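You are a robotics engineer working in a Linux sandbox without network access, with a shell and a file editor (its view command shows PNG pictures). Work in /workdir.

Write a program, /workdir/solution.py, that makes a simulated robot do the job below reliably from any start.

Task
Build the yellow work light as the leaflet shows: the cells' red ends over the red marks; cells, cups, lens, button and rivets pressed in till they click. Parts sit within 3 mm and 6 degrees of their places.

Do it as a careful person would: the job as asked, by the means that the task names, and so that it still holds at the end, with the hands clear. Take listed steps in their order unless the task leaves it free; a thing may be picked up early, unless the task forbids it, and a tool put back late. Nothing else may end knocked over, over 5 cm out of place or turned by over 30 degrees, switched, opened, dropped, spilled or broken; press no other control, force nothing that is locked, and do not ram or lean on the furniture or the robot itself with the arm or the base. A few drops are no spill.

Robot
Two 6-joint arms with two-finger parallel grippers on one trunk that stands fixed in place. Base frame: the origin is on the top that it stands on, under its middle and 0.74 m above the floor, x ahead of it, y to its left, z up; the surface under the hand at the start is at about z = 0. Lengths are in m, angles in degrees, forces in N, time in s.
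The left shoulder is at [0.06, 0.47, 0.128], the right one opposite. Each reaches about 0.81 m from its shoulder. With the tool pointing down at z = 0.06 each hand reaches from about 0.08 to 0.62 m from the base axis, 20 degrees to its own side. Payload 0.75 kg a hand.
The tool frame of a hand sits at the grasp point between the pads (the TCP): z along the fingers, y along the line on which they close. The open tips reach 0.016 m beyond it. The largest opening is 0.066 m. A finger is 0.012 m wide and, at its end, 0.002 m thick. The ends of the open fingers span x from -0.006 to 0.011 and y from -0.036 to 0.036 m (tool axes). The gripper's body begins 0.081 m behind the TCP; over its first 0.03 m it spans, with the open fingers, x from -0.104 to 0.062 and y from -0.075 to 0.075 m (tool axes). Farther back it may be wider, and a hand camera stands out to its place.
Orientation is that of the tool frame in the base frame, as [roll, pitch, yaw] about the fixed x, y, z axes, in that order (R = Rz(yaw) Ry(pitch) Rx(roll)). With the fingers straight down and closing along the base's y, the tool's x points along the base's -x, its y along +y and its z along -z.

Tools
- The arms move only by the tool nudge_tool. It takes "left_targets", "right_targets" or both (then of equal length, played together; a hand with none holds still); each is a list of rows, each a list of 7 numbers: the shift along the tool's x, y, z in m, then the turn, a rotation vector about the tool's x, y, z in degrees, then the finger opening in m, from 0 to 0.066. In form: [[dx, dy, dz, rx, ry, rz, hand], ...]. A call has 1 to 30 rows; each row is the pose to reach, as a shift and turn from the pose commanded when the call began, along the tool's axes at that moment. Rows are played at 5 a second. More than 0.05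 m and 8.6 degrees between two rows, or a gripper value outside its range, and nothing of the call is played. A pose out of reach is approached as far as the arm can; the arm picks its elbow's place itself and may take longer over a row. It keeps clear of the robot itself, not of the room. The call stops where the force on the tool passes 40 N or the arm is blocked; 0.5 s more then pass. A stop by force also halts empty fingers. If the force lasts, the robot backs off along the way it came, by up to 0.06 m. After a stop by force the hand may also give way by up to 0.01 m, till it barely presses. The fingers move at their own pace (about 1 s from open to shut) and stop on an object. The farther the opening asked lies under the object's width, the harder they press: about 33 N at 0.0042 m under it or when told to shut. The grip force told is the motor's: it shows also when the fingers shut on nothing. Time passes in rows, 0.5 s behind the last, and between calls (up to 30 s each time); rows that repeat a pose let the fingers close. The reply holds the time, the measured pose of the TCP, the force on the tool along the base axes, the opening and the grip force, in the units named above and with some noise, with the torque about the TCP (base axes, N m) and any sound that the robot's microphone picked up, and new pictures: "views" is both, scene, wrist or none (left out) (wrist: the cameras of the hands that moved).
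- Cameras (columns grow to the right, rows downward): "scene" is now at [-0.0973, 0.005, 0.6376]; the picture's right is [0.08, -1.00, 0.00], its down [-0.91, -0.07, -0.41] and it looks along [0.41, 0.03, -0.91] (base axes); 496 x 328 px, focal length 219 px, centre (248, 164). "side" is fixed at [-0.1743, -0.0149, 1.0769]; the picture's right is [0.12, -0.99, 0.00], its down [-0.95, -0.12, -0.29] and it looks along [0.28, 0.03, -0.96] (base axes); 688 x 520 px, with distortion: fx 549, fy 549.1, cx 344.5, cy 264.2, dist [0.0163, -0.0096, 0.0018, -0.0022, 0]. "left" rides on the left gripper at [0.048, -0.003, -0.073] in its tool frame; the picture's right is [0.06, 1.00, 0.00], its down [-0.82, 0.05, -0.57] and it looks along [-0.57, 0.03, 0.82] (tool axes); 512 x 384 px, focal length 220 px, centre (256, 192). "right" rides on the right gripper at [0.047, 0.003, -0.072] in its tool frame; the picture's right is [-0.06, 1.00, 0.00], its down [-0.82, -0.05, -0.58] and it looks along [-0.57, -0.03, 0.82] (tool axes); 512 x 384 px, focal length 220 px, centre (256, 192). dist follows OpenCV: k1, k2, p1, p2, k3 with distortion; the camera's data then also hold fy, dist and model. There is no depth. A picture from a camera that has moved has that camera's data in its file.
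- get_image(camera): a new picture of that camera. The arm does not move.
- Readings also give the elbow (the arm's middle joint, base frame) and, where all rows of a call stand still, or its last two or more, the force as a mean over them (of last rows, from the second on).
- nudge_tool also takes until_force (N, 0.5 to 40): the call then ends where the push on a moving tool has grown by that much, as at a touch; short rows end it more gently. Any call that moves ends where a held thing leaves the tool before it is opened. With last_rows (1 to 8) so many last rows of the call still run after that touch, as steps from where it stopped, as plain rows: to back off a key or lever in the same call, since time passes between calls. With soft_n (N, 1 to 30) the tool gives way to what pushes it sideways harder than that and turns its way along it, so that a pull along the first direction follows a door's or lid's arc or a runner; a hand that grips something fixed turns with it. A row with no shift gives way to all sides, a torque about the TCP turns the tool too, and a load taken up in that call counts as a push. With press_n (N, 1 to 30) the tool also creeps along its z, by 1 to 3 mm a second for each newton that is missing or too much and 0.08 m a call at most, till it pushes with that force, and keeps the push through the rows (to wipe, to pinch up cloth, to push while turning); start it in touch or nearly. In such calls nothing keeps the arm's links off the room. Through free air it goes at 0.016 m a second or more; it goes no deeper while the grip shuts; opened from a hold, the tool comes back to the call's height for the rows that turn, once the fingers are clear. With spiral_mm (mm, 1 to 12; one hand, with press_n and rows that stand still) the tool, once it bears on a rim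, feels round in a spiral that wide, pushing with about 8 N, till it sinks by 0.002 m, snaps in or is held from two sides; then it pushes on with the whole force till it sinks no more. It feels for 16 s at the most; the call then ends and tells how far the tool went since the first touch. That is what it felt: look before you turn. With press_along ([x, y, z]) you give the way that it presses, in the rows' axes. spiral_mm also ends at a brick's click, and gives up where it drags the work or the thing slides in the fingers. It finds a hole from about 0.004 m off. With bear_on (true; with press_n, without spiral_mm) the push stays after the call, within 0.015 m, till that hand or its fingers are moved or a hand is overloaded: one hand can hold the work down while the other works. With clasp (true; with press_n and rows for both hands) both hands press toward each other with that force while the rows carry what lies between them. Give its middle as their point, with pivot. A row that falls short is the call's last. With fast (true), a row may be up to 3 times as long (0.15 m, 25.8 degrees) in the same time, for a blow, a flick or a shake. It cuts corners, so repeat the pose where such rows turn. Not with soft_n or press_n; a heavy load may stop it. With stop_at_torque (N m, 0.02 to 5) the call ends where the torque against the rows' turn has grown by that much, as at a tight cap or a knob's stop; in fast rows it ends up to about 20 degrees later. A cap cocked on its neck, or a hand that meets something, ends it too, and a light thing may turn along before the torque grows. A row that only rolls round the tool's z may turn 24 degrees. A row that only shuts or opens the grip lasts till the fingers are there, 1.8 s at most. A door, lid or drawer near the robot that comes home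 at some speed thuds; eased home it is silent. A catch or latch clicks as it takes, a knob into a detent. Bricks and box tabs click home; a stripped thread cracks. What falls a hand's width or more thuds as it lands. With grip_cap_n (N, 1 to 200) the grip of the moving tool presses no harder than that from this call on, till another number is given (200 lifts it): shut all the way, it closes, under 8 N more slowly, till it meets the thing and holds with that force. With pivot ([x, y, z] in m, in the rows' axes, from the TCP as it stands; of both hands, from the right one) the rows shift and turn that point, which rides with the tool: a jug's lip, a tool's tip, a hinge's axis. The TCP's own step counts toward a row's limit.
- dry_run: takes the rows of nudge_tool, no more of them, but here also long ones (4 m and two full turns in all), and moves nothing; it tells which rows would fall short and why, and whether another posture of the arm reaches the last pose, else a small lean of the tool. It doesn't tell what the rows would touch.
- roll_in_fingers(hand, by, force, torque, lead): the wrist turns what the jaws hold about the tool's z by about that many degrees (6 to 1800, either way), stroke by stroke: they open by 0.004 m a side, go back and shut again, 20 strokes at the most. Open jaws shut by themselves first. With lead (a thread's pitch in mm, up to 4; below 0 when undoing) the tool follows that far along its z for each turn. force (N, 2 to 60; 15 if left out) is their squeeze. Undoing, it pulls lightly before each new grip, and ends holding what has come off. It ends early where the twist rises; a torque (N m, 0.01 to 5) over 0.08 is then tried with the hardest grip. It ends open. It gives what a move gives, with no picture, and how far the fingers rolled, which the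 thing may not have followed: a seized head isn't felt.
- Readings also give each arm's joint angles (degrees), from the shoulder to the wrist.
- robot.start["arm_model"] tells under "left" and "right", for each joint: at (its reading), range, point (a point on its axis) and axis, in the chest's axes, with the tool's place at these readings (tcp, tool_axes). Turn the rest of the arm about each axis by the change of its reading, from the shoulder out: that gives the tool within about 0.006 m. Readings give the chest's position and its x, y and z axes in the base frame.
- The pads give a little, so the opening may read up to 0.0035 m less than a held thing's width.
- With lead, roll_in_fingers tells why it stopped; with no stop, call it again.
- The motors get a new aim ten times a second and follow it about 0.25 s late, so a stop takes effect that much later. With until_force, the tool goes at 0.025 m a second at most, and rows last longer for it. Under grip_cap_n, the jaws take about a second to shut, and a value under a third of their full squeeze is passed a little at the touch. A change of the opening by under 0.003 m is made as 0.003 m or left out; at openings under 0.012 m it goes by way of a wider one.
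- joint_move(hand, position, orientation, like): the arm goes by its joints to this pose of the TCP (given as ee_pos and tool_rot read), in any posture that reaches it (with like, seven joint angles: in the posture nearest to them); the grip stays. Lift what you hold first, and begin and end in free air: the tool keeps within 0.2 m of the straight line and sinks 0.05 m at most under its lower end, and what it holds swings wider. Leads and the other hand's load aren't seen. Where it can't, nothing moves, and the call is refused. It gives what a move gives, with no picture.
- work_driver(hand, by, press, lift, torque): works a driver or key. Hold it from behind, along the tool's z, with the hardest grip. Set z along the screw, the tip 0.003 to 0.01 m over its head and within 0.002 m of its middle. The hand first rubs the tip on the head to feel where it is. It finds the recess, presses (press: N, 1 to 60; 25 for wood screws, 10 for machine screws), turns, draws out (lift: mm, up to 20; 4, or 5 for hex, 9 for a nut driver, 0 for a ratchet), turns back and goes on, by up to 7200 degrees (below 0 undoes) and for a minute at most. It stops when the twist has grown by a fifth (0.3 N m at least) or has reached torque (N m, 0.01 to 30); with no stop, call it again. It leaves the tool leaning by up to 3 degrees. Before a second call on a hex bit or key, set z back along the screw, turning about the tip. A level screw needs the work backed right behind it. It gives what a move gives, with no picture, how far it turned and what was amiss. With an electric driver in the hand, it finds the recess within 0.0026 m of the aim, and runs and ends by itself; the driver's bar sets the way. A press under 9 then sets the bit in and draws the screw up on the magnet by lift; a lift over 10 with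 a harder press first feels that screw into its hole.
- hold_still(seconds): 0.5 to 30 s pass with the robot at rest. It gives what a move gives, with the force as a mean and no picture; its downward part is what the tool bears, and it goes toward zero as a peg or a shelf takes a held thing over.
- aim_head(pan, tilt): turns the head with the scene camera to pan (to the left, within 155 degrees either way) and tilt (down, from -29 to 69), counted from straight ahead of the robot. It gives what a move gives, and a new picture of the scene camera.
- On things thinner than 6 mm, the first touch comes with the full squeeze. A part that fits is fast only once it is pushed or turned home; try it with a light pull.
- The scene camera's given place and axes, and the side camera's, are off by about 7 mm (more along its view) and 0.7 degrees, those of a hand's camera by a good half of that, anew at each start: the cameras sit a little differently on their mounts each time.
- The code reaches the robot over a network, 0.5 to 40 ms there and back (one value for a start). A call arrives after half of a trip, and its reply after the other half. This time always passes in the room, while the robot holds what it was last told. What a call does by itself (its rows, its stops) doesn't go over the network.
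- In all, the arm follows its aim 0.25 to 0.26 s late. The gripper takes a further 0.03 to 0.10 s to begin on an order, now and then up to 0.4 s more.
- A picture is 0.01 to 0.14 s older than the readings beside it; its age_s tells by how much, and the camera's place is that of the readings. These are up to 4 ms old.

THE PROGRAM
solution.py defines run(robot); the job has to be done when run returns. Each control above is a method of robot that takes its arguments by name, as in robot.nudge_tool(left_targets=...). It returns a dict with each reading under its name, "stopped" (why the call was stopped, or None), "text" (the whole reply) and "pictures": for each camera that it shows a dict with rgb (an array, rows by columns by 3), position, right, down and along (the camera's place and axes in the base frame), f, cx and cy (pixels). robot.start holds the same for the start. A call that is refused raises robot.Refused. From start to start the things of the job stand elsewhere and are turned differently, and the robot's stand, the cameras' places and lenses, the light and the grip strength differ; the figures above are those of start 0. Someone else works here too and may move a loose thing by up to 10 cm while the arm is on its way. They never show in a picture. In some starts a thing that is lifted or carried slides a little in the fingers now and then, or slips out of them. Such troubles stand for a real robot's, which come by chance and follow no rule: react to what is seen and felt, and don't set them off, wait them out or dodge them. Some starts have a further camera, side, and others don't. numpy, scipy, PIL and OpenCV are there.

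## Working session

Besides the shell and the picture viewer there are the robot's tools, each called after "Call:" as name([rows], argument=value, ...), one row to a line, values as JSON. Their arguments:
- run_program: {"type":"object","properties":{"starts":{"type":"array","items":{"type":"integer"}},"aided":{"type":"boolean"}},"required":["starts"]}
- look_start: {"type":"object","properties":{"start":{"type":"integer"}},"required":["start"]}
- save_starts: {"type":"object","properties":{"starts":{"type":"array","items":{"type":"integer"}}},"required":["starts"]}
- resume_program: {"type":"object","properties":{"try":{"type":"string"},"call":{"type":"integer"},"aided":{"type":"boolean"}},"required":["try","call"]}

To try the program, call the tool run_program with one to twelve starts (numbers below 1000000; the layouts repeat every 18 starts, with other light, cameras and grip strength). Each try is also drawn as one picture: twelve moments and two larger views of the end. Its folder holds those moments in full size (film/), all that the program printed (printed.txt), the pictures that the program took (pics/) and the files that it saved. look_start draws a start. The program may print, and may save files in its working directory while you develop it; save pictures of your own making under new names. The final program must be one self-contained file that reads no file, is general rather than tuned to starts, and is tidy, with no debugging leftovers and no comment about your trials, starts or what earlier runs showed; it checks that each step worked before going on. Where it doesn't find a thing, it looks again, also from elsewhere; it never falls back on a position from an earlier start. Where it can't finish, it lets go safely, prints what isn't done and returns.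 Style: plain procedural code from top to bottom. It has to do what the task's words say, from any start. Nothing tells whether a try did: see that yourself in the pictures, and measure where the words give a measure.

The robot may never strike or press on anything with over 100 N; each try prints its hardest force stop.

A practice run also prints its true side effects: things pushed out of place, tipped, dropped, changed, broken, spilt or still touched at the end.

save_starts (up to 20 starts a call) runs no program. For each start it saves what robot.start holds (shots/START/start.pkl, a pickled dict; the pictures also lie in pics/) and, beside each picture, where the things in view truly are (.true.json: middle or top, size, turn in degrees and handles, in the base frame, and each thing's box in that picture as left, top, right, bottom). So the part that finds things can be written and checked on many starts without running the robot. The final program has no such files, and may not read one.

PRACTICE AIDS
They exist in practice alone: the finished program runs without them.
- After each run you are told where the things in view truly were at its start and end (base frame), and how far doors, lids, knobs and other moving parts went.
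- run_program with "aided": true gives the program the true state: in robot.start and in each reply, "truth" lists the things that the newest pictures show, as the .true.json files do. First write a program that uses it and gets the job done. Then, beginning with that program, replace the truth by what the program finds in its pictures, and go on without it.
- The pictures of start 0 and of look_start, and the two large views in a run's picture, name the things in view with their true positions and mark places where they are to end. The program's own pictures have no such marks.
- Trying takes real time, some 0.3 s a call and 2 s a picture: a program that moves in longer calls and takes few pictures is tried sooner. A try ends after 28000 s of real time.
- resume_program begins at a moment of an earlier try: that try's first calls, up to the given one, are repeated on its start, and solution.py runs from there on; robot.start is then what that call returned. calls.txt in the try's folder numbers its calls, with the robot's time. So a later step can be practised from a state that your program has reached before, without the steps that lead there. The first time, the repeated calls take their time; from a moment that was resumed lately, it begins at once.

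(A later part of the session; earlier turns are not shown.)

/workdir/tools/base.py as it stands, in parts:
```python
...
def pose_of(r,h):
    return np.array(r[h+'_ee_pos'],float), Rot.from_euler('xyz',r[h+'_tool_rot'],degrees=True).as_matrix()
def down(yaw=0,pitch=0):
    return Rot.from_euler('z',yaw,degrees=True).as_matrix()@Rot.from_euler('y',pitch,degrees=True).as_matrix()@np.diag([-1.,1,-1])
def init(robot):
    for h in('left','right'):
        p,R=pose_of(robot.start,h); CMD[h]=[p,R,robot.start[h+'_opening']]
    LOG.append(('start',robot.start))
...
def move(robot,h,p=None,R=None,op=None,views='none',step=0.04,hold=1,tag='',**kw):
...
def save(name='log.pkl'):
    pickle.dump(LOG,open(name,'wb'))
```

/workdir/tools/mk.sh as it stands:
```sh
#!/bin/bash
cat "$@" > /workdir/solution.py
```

View /workdir/v/a.png

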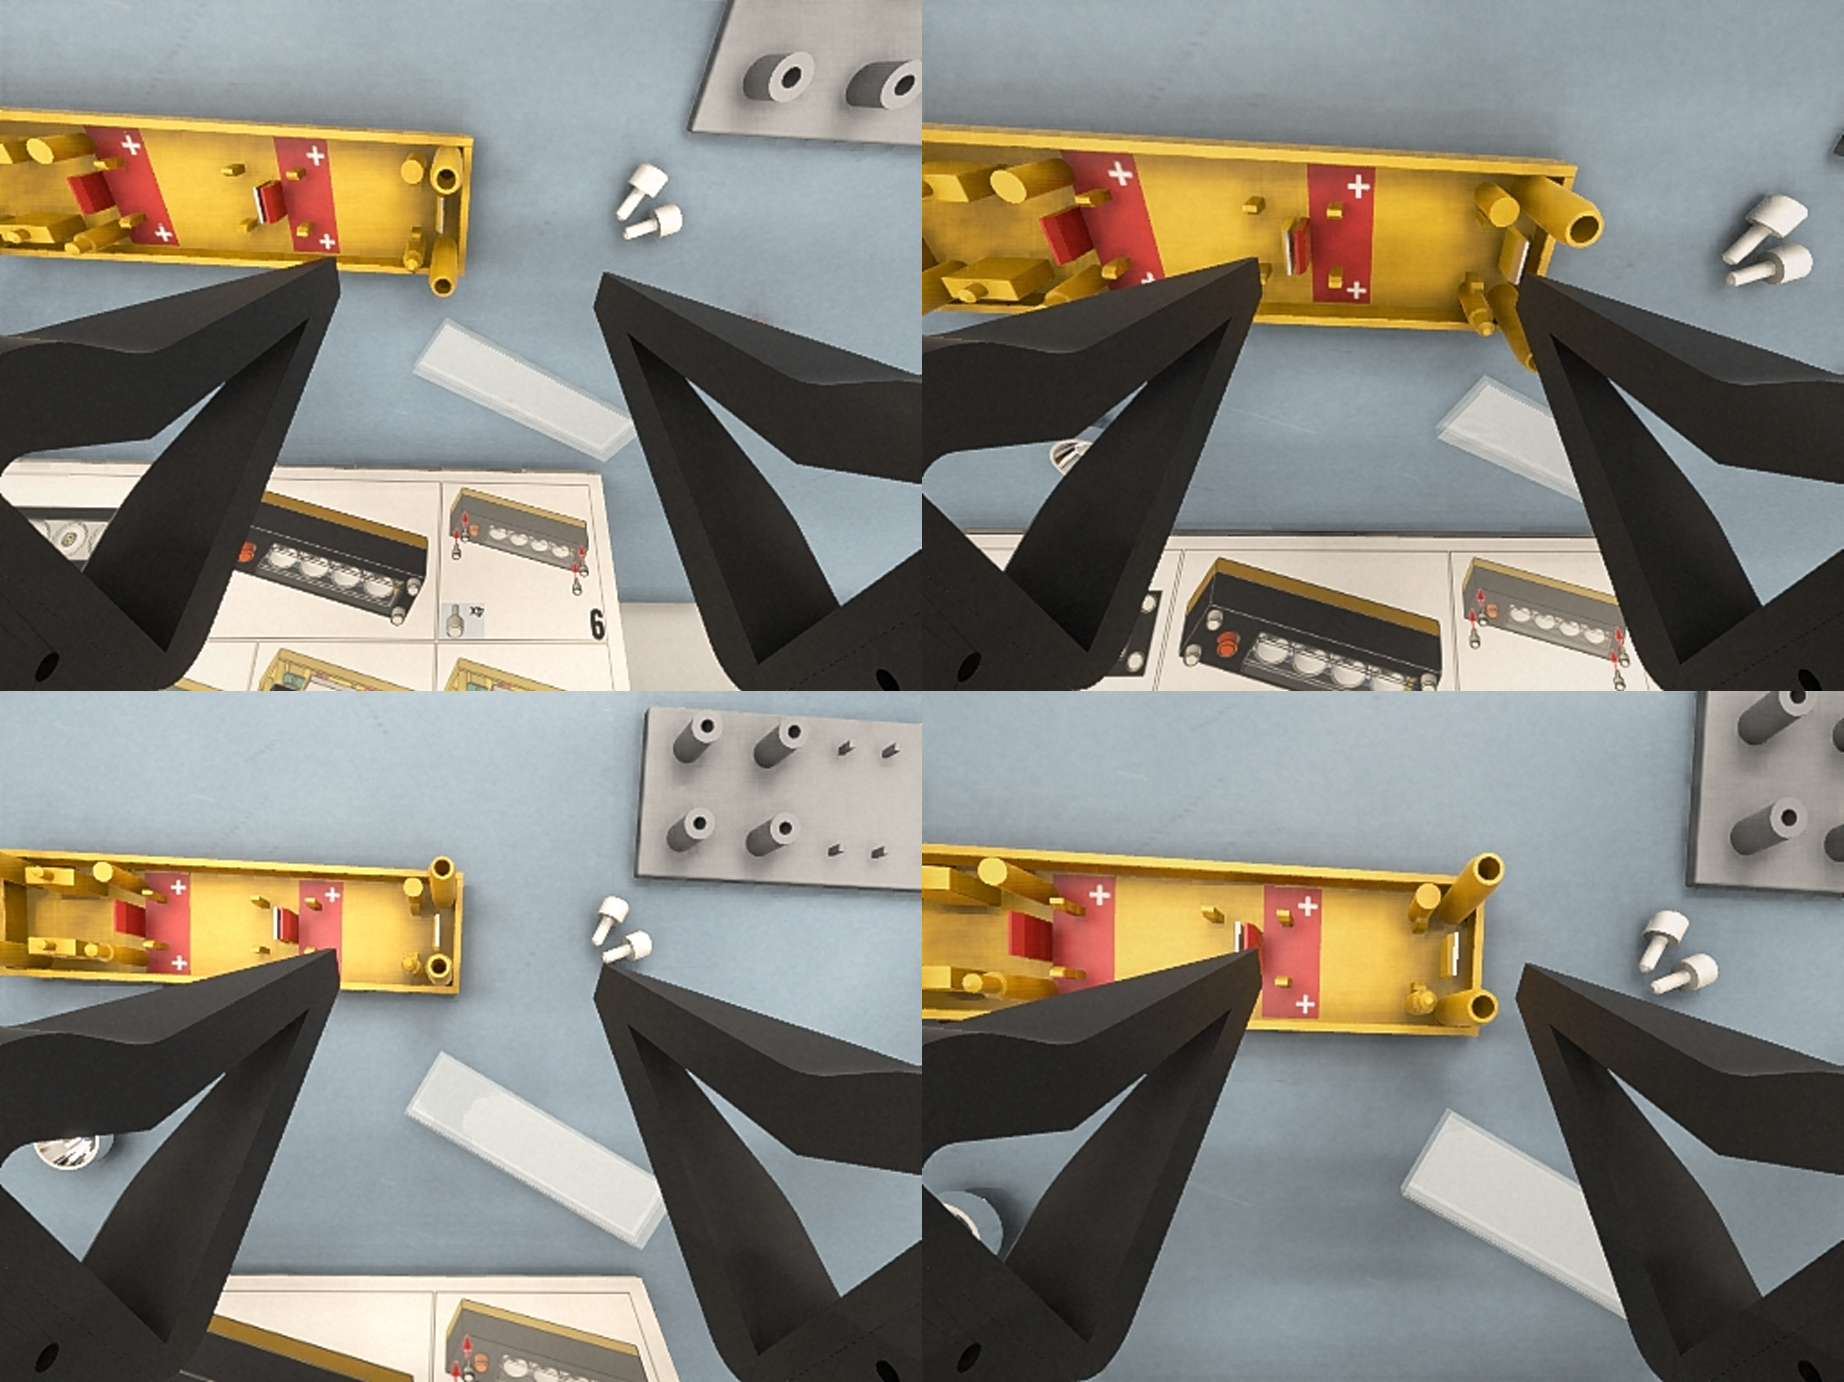

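View /workdir/v/b.png

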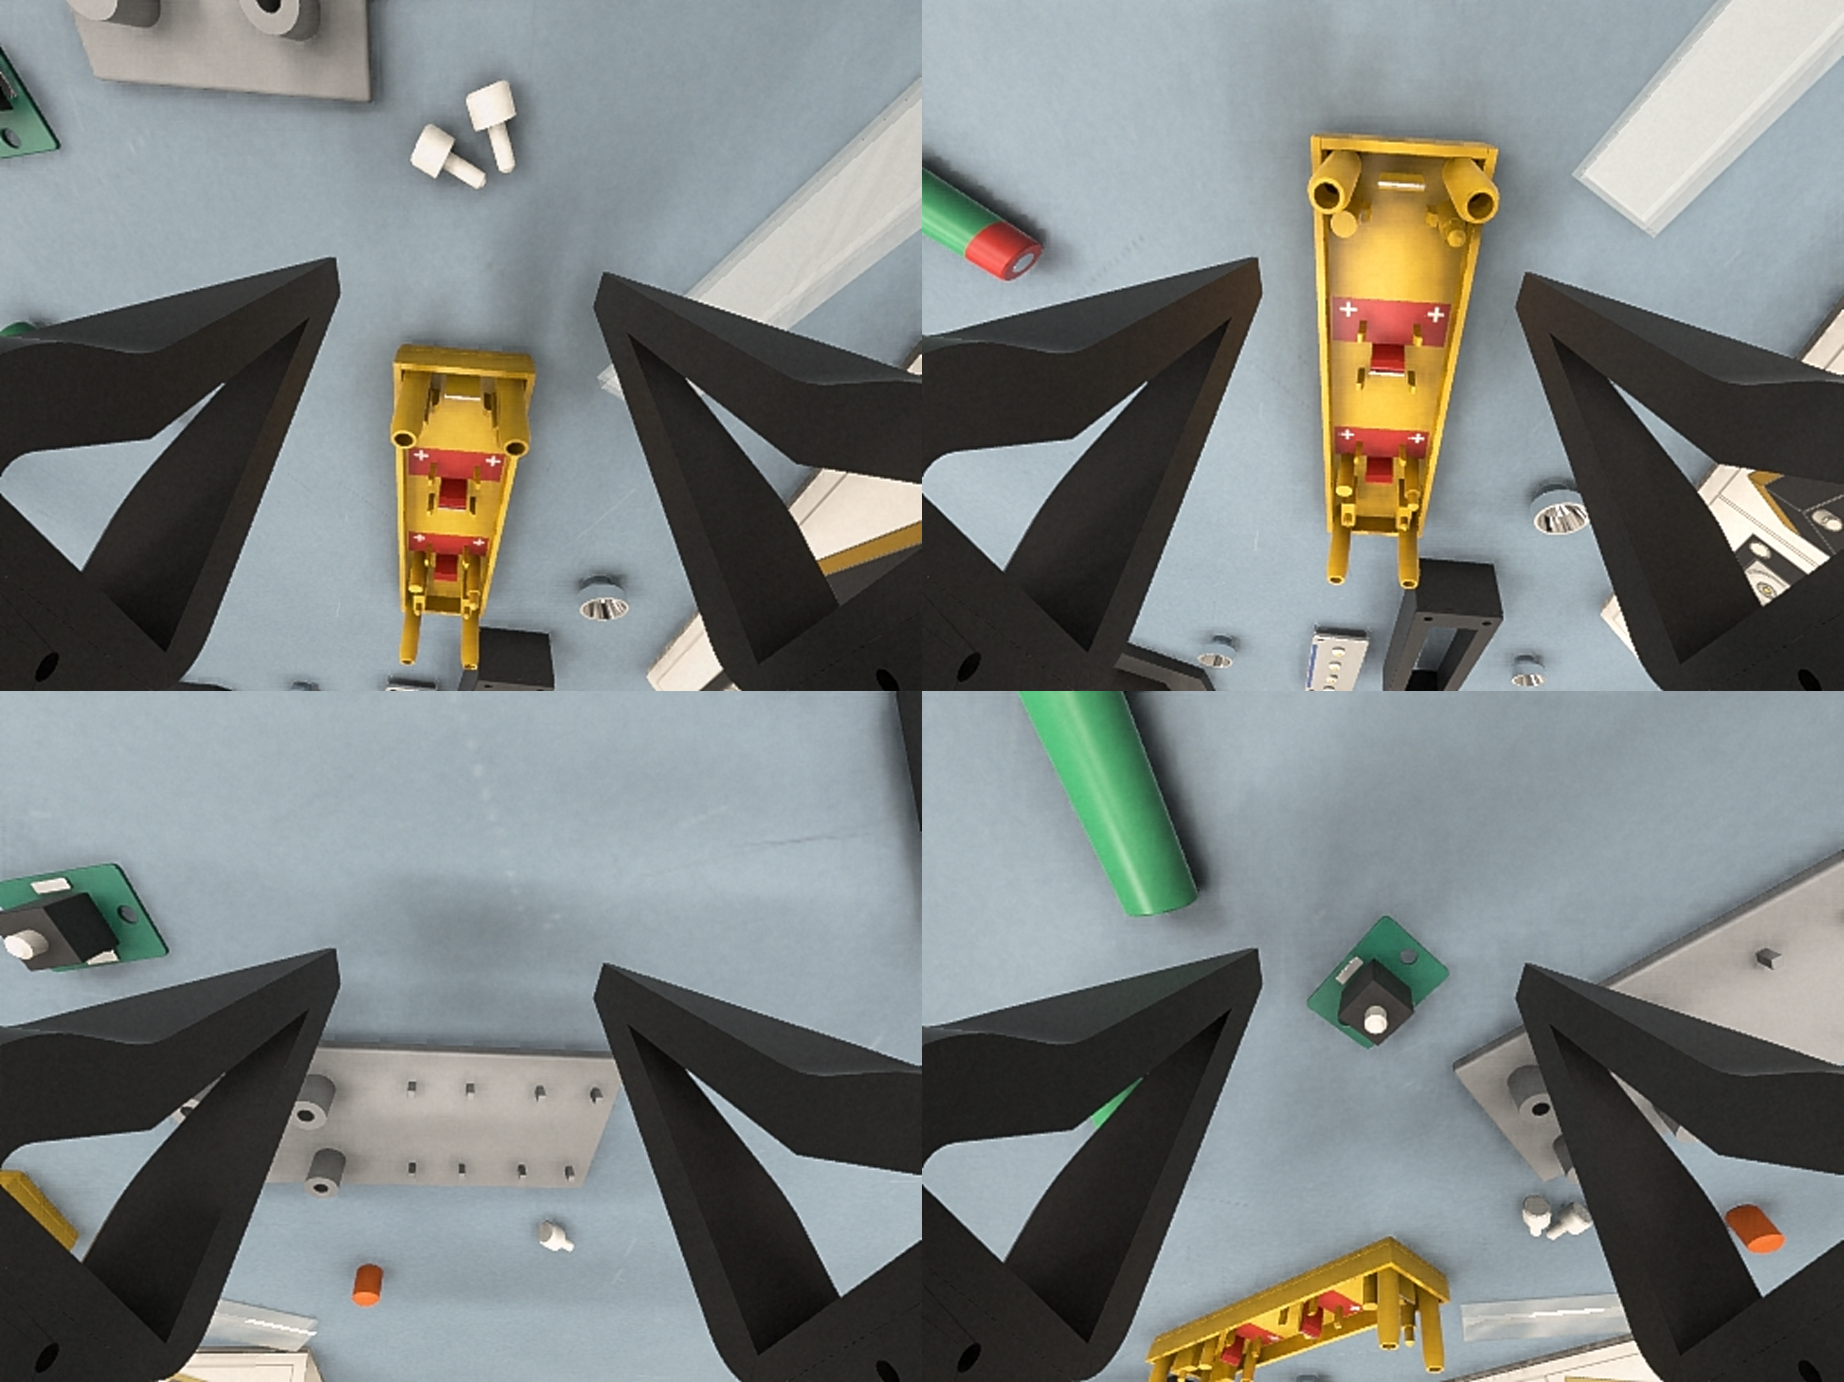

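View /workdir/v/c.png

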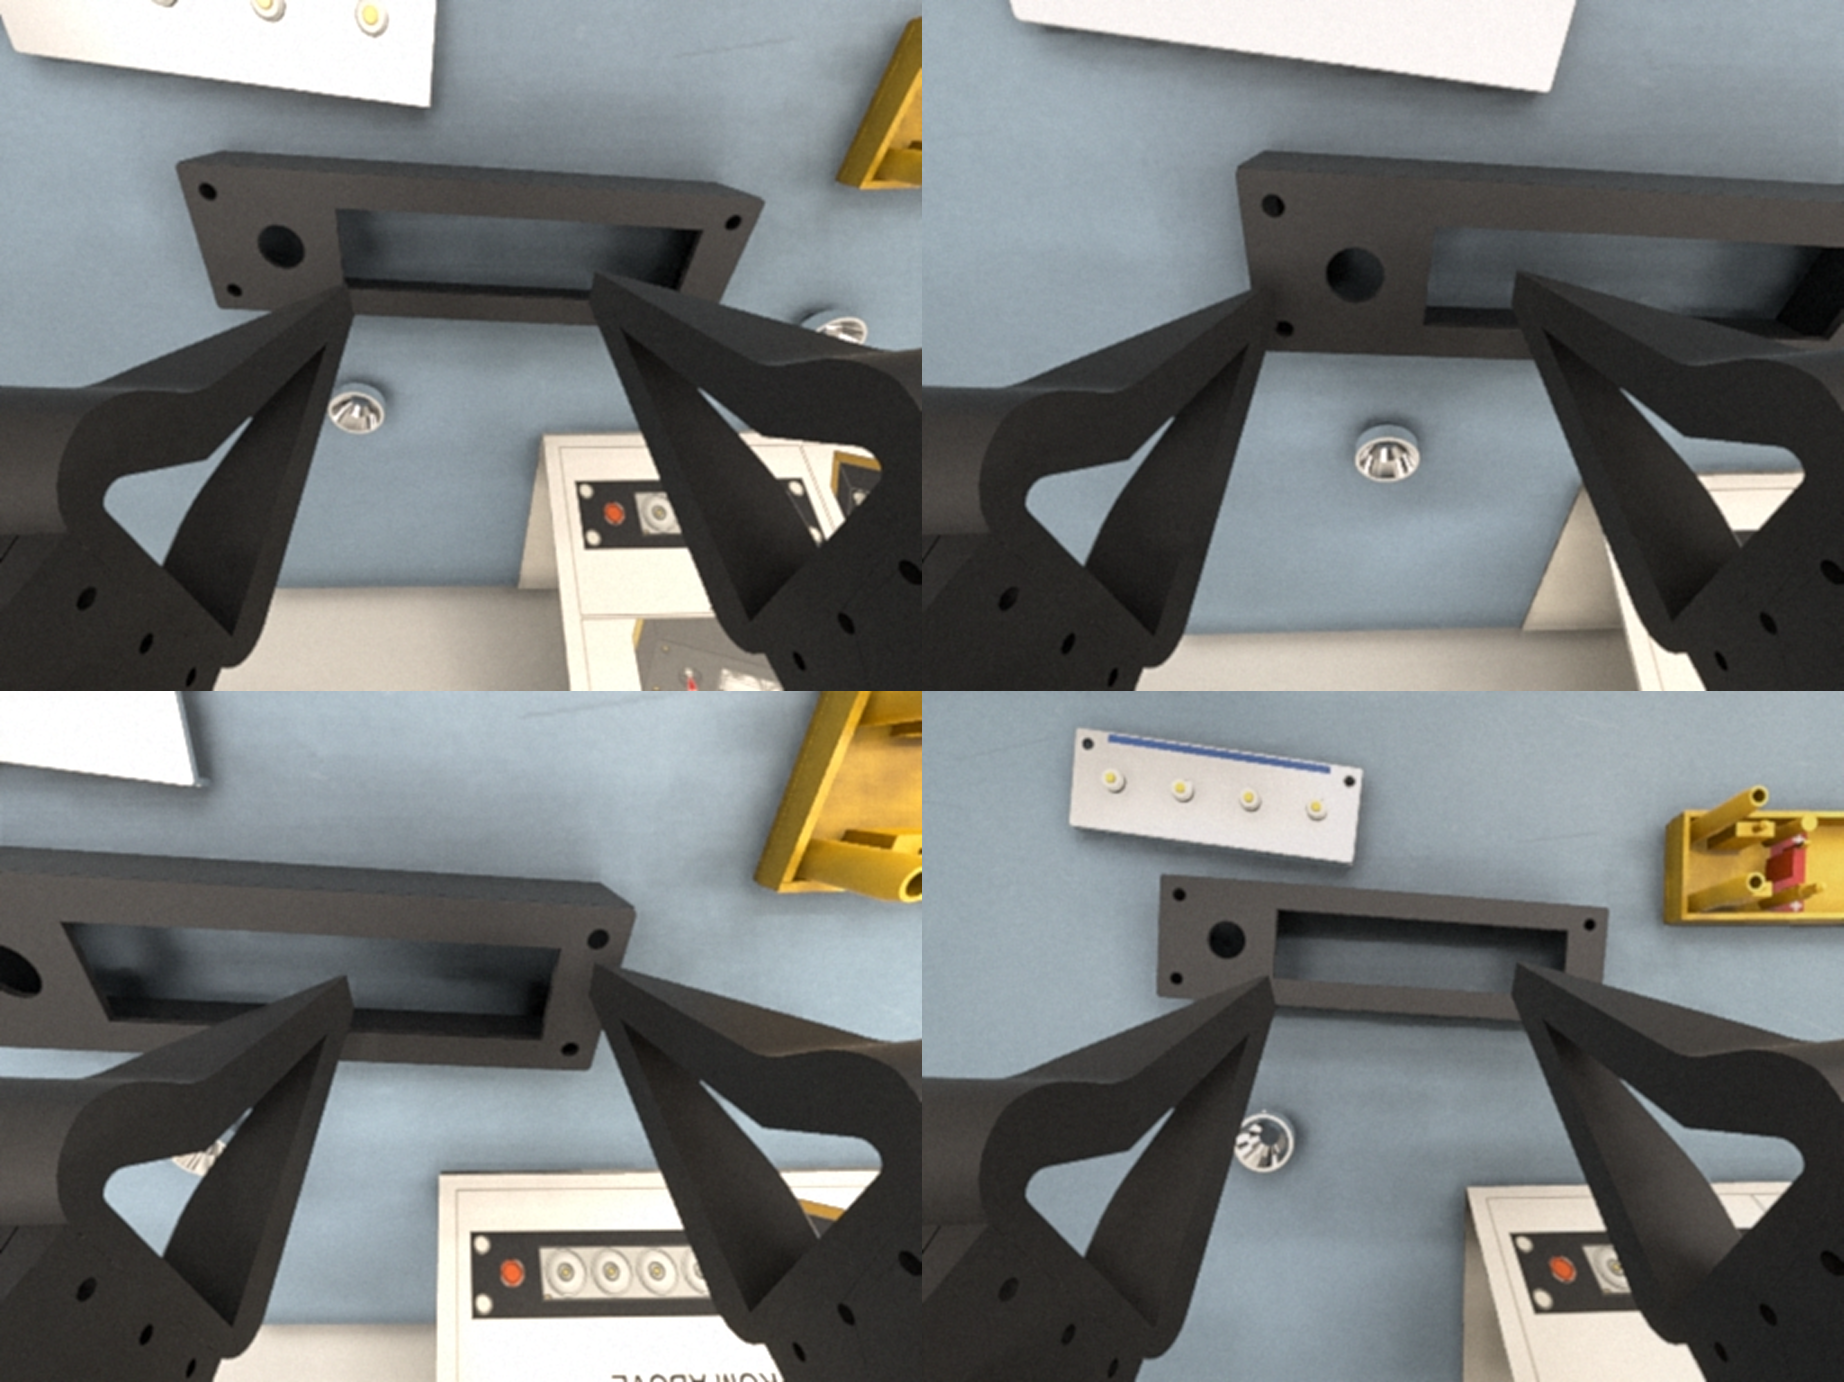

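View /workdir/v/d.png

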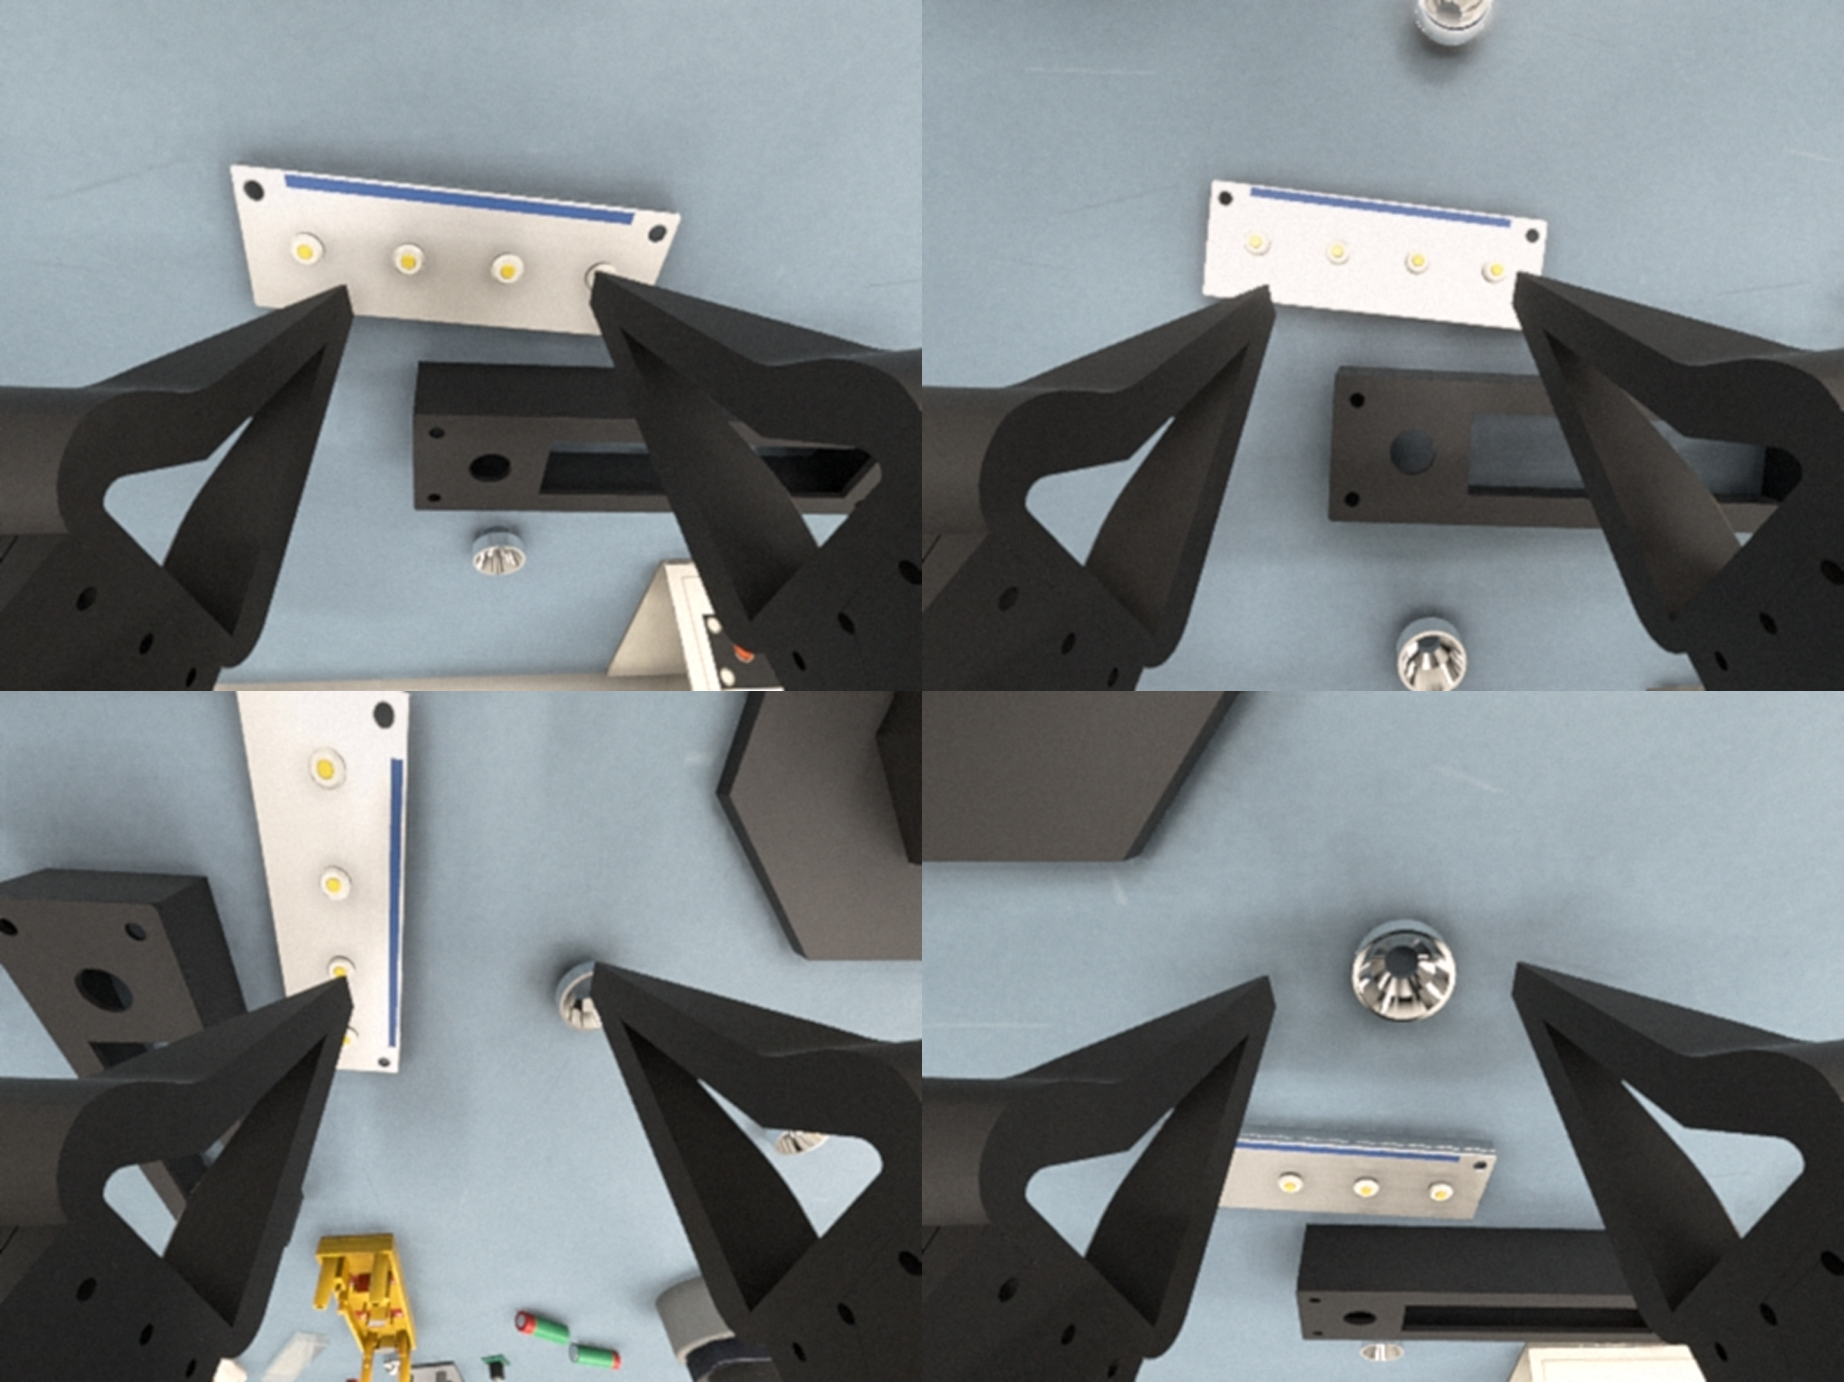

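```bash
cd /workdir; cat > tools/kin.py <<'E'
import numpy as np
from scipy.spatial.transform import Rotation as Rot
SIDE={'left':1.0,'right':-1.0}
def rx(a): c,s=np.cos(a),np.sin(a); return np.array([[1,0,0],[0,c,-s],[0,s,c]])
def ry(a): c,s=np.cos(a),np.sin(a); return np.array([[c,0,s],[0,1,0],[-s,0,c]])
def rz(a): c,s=np.cos(a),np.sin(a); return np.array([[c,-s,0],[s,c,0],[0,0,1]])
L1,LO,L2,L3=0.3,0.05955,0.3,0.1998
def fk(h,q,full=False):
    # canonical joints: azimuth, shoulder, elbow, roll, pitch, roll
    S=np.array([0.06,0.47*SIDE[h],0.1281])
    R1=rz(q[0]); R2=R1@ry(q[1]); E=S+R2@[LO,0,L1]; R3=R2@ry(q[2]); W=E+R3@[0,0,L2]
    R4=R3@rz(q[3]); R5=R4@ry(q[4]); R6=R5@rz(q[5]); P=W+R6[:,2]*L3
    if not full: return P,R6
    ax=np.array([R1[:,2],R2[:,1],R3[:,1],R4[:,2],R5[:,1],R6[:,2]]); pt=np.array([S,S,E,W,W,W])
    return P,R6,ax,pt
def jac(h,q):
    P,R,ax,pt=fk(h,q,True)
    return np.vstack([np.cross(ax,P-pt).T,ax.T])
def ik(h,P,R):
    W=P-R[:,2]*L3-np.array([0.06,0.47*SIDE[h],0.1281])
    a=np.arctan2(W[1],W[0]); r=np.hypot(W[0],W[1]); d=np.hypot(r,W[2]); U=np.hypot(L1,LO); o=np.arctan2(LO,L1)
    c=(d*d-U*U-L2*L2)/(2*U*L2)
    if abs(c)>1: return None
    b=np.arccos(c)
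    s=np.arctan2(r,W[2])-np.arctan2(L2*np.sin(b),U+L2*np.cos(b))-o; e=b+o
    M=(rz(a)@ry(s+e)).T@R
    return np.array([a,s,e,np.arctan2(M[1,2],M[0,2]),np.arccos(np.clip(M[2,2],-1,1)),np.arctan2(M[2,1],-M[2,0])])
E
python3 - <<'E'
import sys,pickle; sys.path.insert(0,'tools')
from kin import *; from base import pose_of,down
np.set_printoptions(precision=2,suppress=True,linewidth=200)
L=pickle.load(open('runs/003_start0/log.pkl','rb'))
for tag,r in L[:6]+L[-3:]:
    for h in('left','right'):
        q=ik(h,*pose_of(r,h)); print(h,np.degrees(q),r[h+'_joint angles'])
C=(([0.378,-0.296,0.10],0,0),([0.378,-0.36,0.06],0,0),([0.378,-0.23,0.06],0,0),([0.41,-0.296,0.12],0,30),([0.297,-0.383,0.06],0,0),([0.297,-0.34,0.03],0,0),([0.33,-0.383,0.08],0,30),([0.25,-0.383,0.08],90,0),([0.193,-0.353,0.04],0,0),([0.193,-0.353,0.02],40,0))
qp=None
for (tag,r),(p,y,pi) in zip(L[-10:],C):
    h='right'; q=ik(h,*pose_of(r,h)); qc=ik(h,np.array(p),down(y,pi))
    tau=jac(h,q).T@np.r_[r[h+'_force'],r[h+'_torque']]
    print(np.degrees(qc-q),tau, None if qp is None else np.degrees(q-qp)); qp=q
E
```

```text
left [-53.04  21.8   63.14  -0.11  95.9  -52.65] [53.1, 21.8, 0.0, 63.1, 0.1, 96.0, 52.6]
right [ 50.21   6.65  72.16   0.   101.97  50.31] [50.2, 6.7, 0.0, 72.2, 0.0, 102.0, 50.2]
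left [-53.07  21.83  63.07  -0.05  96.02 -52.67] [53.1, 21.8, 0.0, 63.1, 0.1, 96.0, 52.6]
right [ 16.03 -20.11 106.51   0.4   93.89  16.26] [16.0, -20.1, 0.0, 106.5, 0.5, 94.0, 16.1]
left [-49.89  21.04  66.9   27.    71.13 -53.59] [49.9, 21.0, 0.0, 66.9, -27.0, 71.1, 53.5]
right [ 15.91 -20.14 106.58   0.5   93.83  16.05] [15.9, -20.1, 0.0, 106.6, 0.5, 93.9, 16.1]
left [-56.68  49.25  15.71  28.26  93.61 -49.36] [56.7, 49.4, 0.0, 15.4, -28.2, 93.8, 49.2]
right [ 15.9  -20.16 106.62   0.5   93.82  16.13] [15.9, -20.1, 0.0, 106.6, 0.5, 93.9, 16.1]
left [-56.69  49.22  15.76  28.32  93.52 -49.46] [56.7, 49.9, 0.0, 14.3, -28.3, 94.2, 49.0]
right [ 15.9  -20.16 106.64   0.5   93.8   16.13] [15.9, -20.2, 0.0, 106.6, 0.5, 93.9, 16.1]
left [-40.55  10.19 102.11  31.14  44.95 -58.73] [40.5, 10.2, 0.0, 102.0, -31.1, 45.0, 58.6]
right [ 15.9  -20.18 106.67   0.5   93.78  16.14] [15.9, -20.2, 0.0, 106.7, 0.5, 93.8, 16.1]
left [ 10.99 -22.37 109.07  -1.08  93.51  11.03] [-11.0, -22.4, 0.0, 109.1, 1.1, 93.5, -11.1]
right [ 24.42 -20.47 140.65   0.42  59.66 -65.89] [24.4, -20.5, 0.0, 140.7, 0.4, 59.6, -65.9]
left [ 11.   -22.41 109.08  -1.1   93.44  11.04] [-11.0, -22.4, 0.0, 109.0, 1.1, 93.6, -11.1]
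right [ 41.19 -21.82 150.59   0.05  50.67  41.36] [41.2, -21.9, 0.0, 150.6, 0.1, 50.7, 41.3]
left [ 11.02 -22.39 109.04  -1.1   93.46  11.06] [-11.0, -22.4, 0.0, 109.0, 1.1, 93.6, -11.1]
right [ 41.27 -18.03 152.31   0.26  44.92   1.19] [41.2, -18.0, 0.0, 152.3, 0.3, 44.9, 1.1]
[ 0.09  0.44 -0.66 -0.4  -0.03  0.35] [-0.17  0.45  3.15 -0.04  2.15 -0.01] None
[-0.15 -0.26  0.48 -0.38 -0.22  0.05] [-0.18 -0.88 -2.78 -0.17 -1.11 -0.02] [-9.37 -0.06  8.55 -0.03 -8.75 -9.31]
[ 0.17  0.36 -0.53 -0.27  0.34  0.4 ] [-0.02  0.94  3.87  0.07  1.94  0.05] [ 17.64   9.52 -13.44  -0.1    3.75  17.61]
[ 0.21  0.08 -0.01 -0.23 -0.09  0.29] [ 0.55  0.57  3.56 -0.24  1.98  0.05] [-15.94  12.94 -27.43  10.66  42.76 -15.81]
[-0.2  -0.91  0.45 -0.91  0.19  0.43] [-0.13  0.22 -2.75  0.07 -1.62  0.04] [ -0.58 -36.26  58.06 -10.03 -49.63  -1.1 ]
[ 0.13  0.24 -0.35 -0.78  0.08  0.76] [-0.33  0.57  2.76 -0.07  1.73  0.05] [ 8.26  6.19 -0.07 -0.12 -6.36  8.26]
[-0.08  0.35 -0.36 -0.48  0.1   0.21] [ 0.37  0.33  3.03 -0.13  1.35  0.03] [-15.3   14.77 -25.69   6.27  40.14 -16.89]
[ 0.18 -0.33  0.14 -0.42  0.36  0.5 ] [-0.03 -0.45 -3.18 -0.12 -1.45 -0.03] [ 11.1  -32.65  31.69  -6.64 -28.46 -77.  ]
[ 0.15  0.08  0.21 -0.05  0.28 -0.02] [-0.11 -0.33 -0.53 -0.01  0.17  0.02] [ 16.77  -1.35   9.94  -0.38  -8.99 107.25]
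[ 0.07  0.24  0.49 -0.26  0.07  0.15] [ 0.28 -0.75 -1.54  0.1  -0.12 -0.05] [  0.08   3.79   1.72   0.21  -5.74 -40.17]
```

```bash
cd /workdir; cat > exp/e2.py <<'E'
def run(robot):
    init(robot)
    h='right'
    r=robot.nudge_tool(right_targets=[[0,0,0,0,0,0,0.066]]*3); print(r['text'])
    print(robot.dry_run(right_targets=[[0,0,0,0,0,0,0.066],[0,0.5,0,0,0,0,0.066]]))
    move(robot,'left',[0.3,0.4,0.25],down())
    P=np.array([0.25,-0.02,0.10])
    move(robot,h,P,down(),tag='go')
    for k in range(3):
        r=robot.hold_still(seconds=1.0); print(r['time'],r['right_ee_pos'],r['right_tool_rot'],r['right_force'])
    for ax in range(3):
        for s in [1,2,3,4,5,6,8,10,9,8,7,6,5,4,2,0,-2,-4,0]:
            d=np.zeros(3); d[ax]=s*1e-3
            move(robot,h,P+d,tag='ax%d %d'%(ax,s))
    for s in [0.3,0.6,1,1.5,2,1.5,1,0.5,0,-0.5,-1,0]:
        move(robot,h,P,down(s),tag='yaw %.1f'%s)
    for s in [0.3,0.6,1,1.5,2,1.5,1,0.5,0,-0.5,-1,0]:
        move(robot,h,P,down(0,s),tag='pitch %.1f'%s)
    save()
E
tools/mk.sh tools/base.py exp/e2.py
```

```text
(no output)
```

Call:
run_program(starts=[14])

```text
start 14: the program ran to its end; ended at 87 s after 88 calls; force stops 0; side effects: none; picture: runs/004_start14/film.png
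truly, at the start (base frame, m): work light back middle [0.18, 0.036, 0.022], turned 156.0 degrees; switch board middle [0.434, -0.072, 0.012], turned -84.0 degrees; lamp strip middle [0.067, -0.089, 0.006], turned -175.0 degrees; work light front middle [0.434, -0.365, 0.017], turned -1.0 degrees; lithium cell middle [0.218, 0.43, 0.009], turned -155.0 degrees; lithium cell middle [0.059, 0.191, 0.009], turned -63.0 degrees; beam cup middle [0.268, -0.31, 0.008], turned 106.0 degrees; beam cup middle [0.188, -0.111, 0.008], turned -28.0 degrees; beam cup middle [0.267, -0.228, 0.008], turned 152.0 degrees; beam cup middle [0.213, -0.351, 0.008], turned 17.0 degrees; bar lens middle [0.329, -0.146, 0.006], turned 179.0 degrees; rubber button middle [0.276, 0.157, 0.009], turned -123.0 degrees; push rivet middle [0.323, 0.136, 0.006], turned 13.0 degrees; push rivet middle [0.191, 0.224, 0.012], turned -94.0 degrees; push rivet middle [0.417, 0.05, 0.006], turned 28.0 degrees; push rivet middle [0.396, 0.265, 0.006], turned 124.0 degrees
truly, at the end (base frame, m): work light back middle [0.18, 0.036, 0.022], turned 156.0 degrees; switch board middle [0.434, -0.072, 0.012], turned -84.0 degrees; lamp strip middle [0.067, -0.089, 0.006], turned -175.0 degrees; work light front middle [0.434, -0.365, 0.017], turned -1.0 degrees; lithium cell middle [0.218, 0.43, 0.009], turned -155.0 degrees; lithium cell middle [0.059, 0.191, 0.009], turned -63.0 degrees; beam cup middle [0.268, -0.31, 0.008], turned 106.0 degrees; beam cup middle [0.188, -0.111, 0.008], turned -28.0 degrees; beam cup middle [0.267, -0.228, 0.008], turned 152.0 degrees; beam cup middle [0.213, -0.351, 0.008], turned 17.0 degrees; bar lens middle [0.329, -0.146, 0.006], turned 179.0 degrees; rubber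 button middle [0.276, 0.157, 0.009], turned -123.0 degrees; push rivet middle [0.323, 0.136, 0.006], turned 13.0 degrees; push rivet middle [0.191, 0.224, 0.012], turned -94.0 degrees; push rivet middle [0.417, 0.05, 0.006], turned 28.0 degrees; push rivet middle [0.396, 0.265, 0.006], turned 124.0 degrees
 -20. 100.] err [ 0.8 -0.7 -4. ] [-0.7 -0.1  0.1] F [1.6, 2.3, 0.6] op 0.066 None
yaw 1.5 right t 68.4 cmd [250. -20. 100.] err [ 0.9 -0.4 -4.4] [-0.6 -0.1 -0. ] F [3.1, 6.4, 0.9] op 0.066 None
yaw 2.0 right t 69.3 cmd [250. -20. 100.] err [ 0.6 -1.2 -4.4] [-0.8 -0.  -0.3] F [-1.5, -4.7, -2.1] op 0.066 None
yaw 1.5 right t 70.3 cmd [250. -20. 100.] err [ 0.7 -1.1 -4.3] [-0.8 -0.   0.2] F [0.2, 2.7, -0.1] op 0.066 None
yaw 1.0 right t 71.2 cmd [250. -20. 100.] err [ 0.7 -1.1 -4.3] [-0.8 -0.   0.4] F [1.4, 2.6, -0.9] op 0.066 None
yaw 0.5 right t 72.2 cmd [250. -20. 100.] err [ 0.7 -1.  -4.3] [-0.8 -0.1  0.4] F [3.8, 10.2, 2.2] op 0.066 None
yaw 0.0 right t 73.1 cmd [250. -20. 100.] err [ 0.7 -1.1 -4.3] [-0.8 -0.1  0.1] F [3.5, 7.8, 0.9] op 0.066 None
yaw -0.5 right t 74.1 cmd [250. -20. 100.] err [ 0.7 -1.1 -4.2] [-0.7 -0.1  0.3] F [0.0, 0.4, -1.1] op 0.066 None
yaw -1.0 right t 75.0 cmd [250. -20. 100.] err [ 0.7 -1.1 -4.2] [-0.7 -0.1  0.2] F [1.3, 2.4, -0.6] op 0.066 None
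yaw 0.0 right t 76.0 cmd [250. -20. 100.] err [ 0.7 -1.  -4.1] [-0.7 -0.1 -0.1] F [-3.2, -7.0, -3.0] op 0.066 None
pitch 0.3 right t 76.9 cmd [250. -20. 100.] err [ 0.8 -0.9 -3.9] [-0.7 -0.4 -0.1] F [-3.9, -6.6, -3.1] op 0.066 None
pitch 0.6 right t 77.9 cmd [250. -20. 100.] err [ 0.6 -0.7 -3.8] [-0.5 -0.3 -0.1] F [-2.6, -7.3, -2.6] op 0.066 None
pitch 1.0 right t 78.8 cmd [250. -20. 100.] err [ 0.2 -0.7 -1.5] [-0.6 -0.4  0. ] F [-5.9, -12.5, -2.9] op 0.066 None
pitch 1.5 right t 79.8 cmd [250. -20. 100.] err [-0.2 -0.4 -0.3] [-0.6 -0.7  0.1] F [-5.0, -14.2, -2.9] op 0.066 None
pitch 2.0 right t 80.7 cmd [250. -20. 100.] err [ 0.4 -0.4 -0.9] [-0.6 -0.5  0.1] F [-5.6, -14.0, -2.5] op 0.066 None
pitch 1.5 right t 81.7 cmd [250. -20. 100.] err [ 0.5 -0.4 -0.9] [-0.6 -0.   0.1] F [-4.2, -7.5, 0.0] op 0.066 None
pitch 1.0 right t 82.6 cmd [250. -20. 100.] err [ 2.4 -0.8 -1.1] [-0.7 -0.   0.2] F [-1.5, -2.5, 1.3] op 0.066 None
pitch 0.5 right t 83.5 cmd [250. -20. 100.] err [ 3.6  0.2 -2.9] [-0.3 -0.   0.2] F [3.8, 8.5, 3.4] op 0.066 None
pitch 0.0 right t 84.5 cmd [250. -20. 100.] err [ 2.3  0.3 -3.6] [-0.6  0.1  0.2] F [3.9, 6.5, 2.5] op 0.066 None
pitch -0.5 right t 85.4 cmd [250. -20. 100.] err [ 3.1 -0.2 -6.3] [-0.7  0.1  0.1] F [5.9, 13.5, 1.4] op 0.066 None
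pitch -1.0 right t 86.4 cmd [250. -20. 100.] err [ 3.1 -1.  -7.1] [-1.   0.1 -0.1] F [5.3, 12.8, 0.6] op 0.066 None
pitch 0.0 right t 87.3 cmd [250. -20. 100.] err [ 1.5 -1.8 -6.8] [-1.2 -0.4 -0.1] F [-2.0, -2.6, -4.9] op 0.066 None
```

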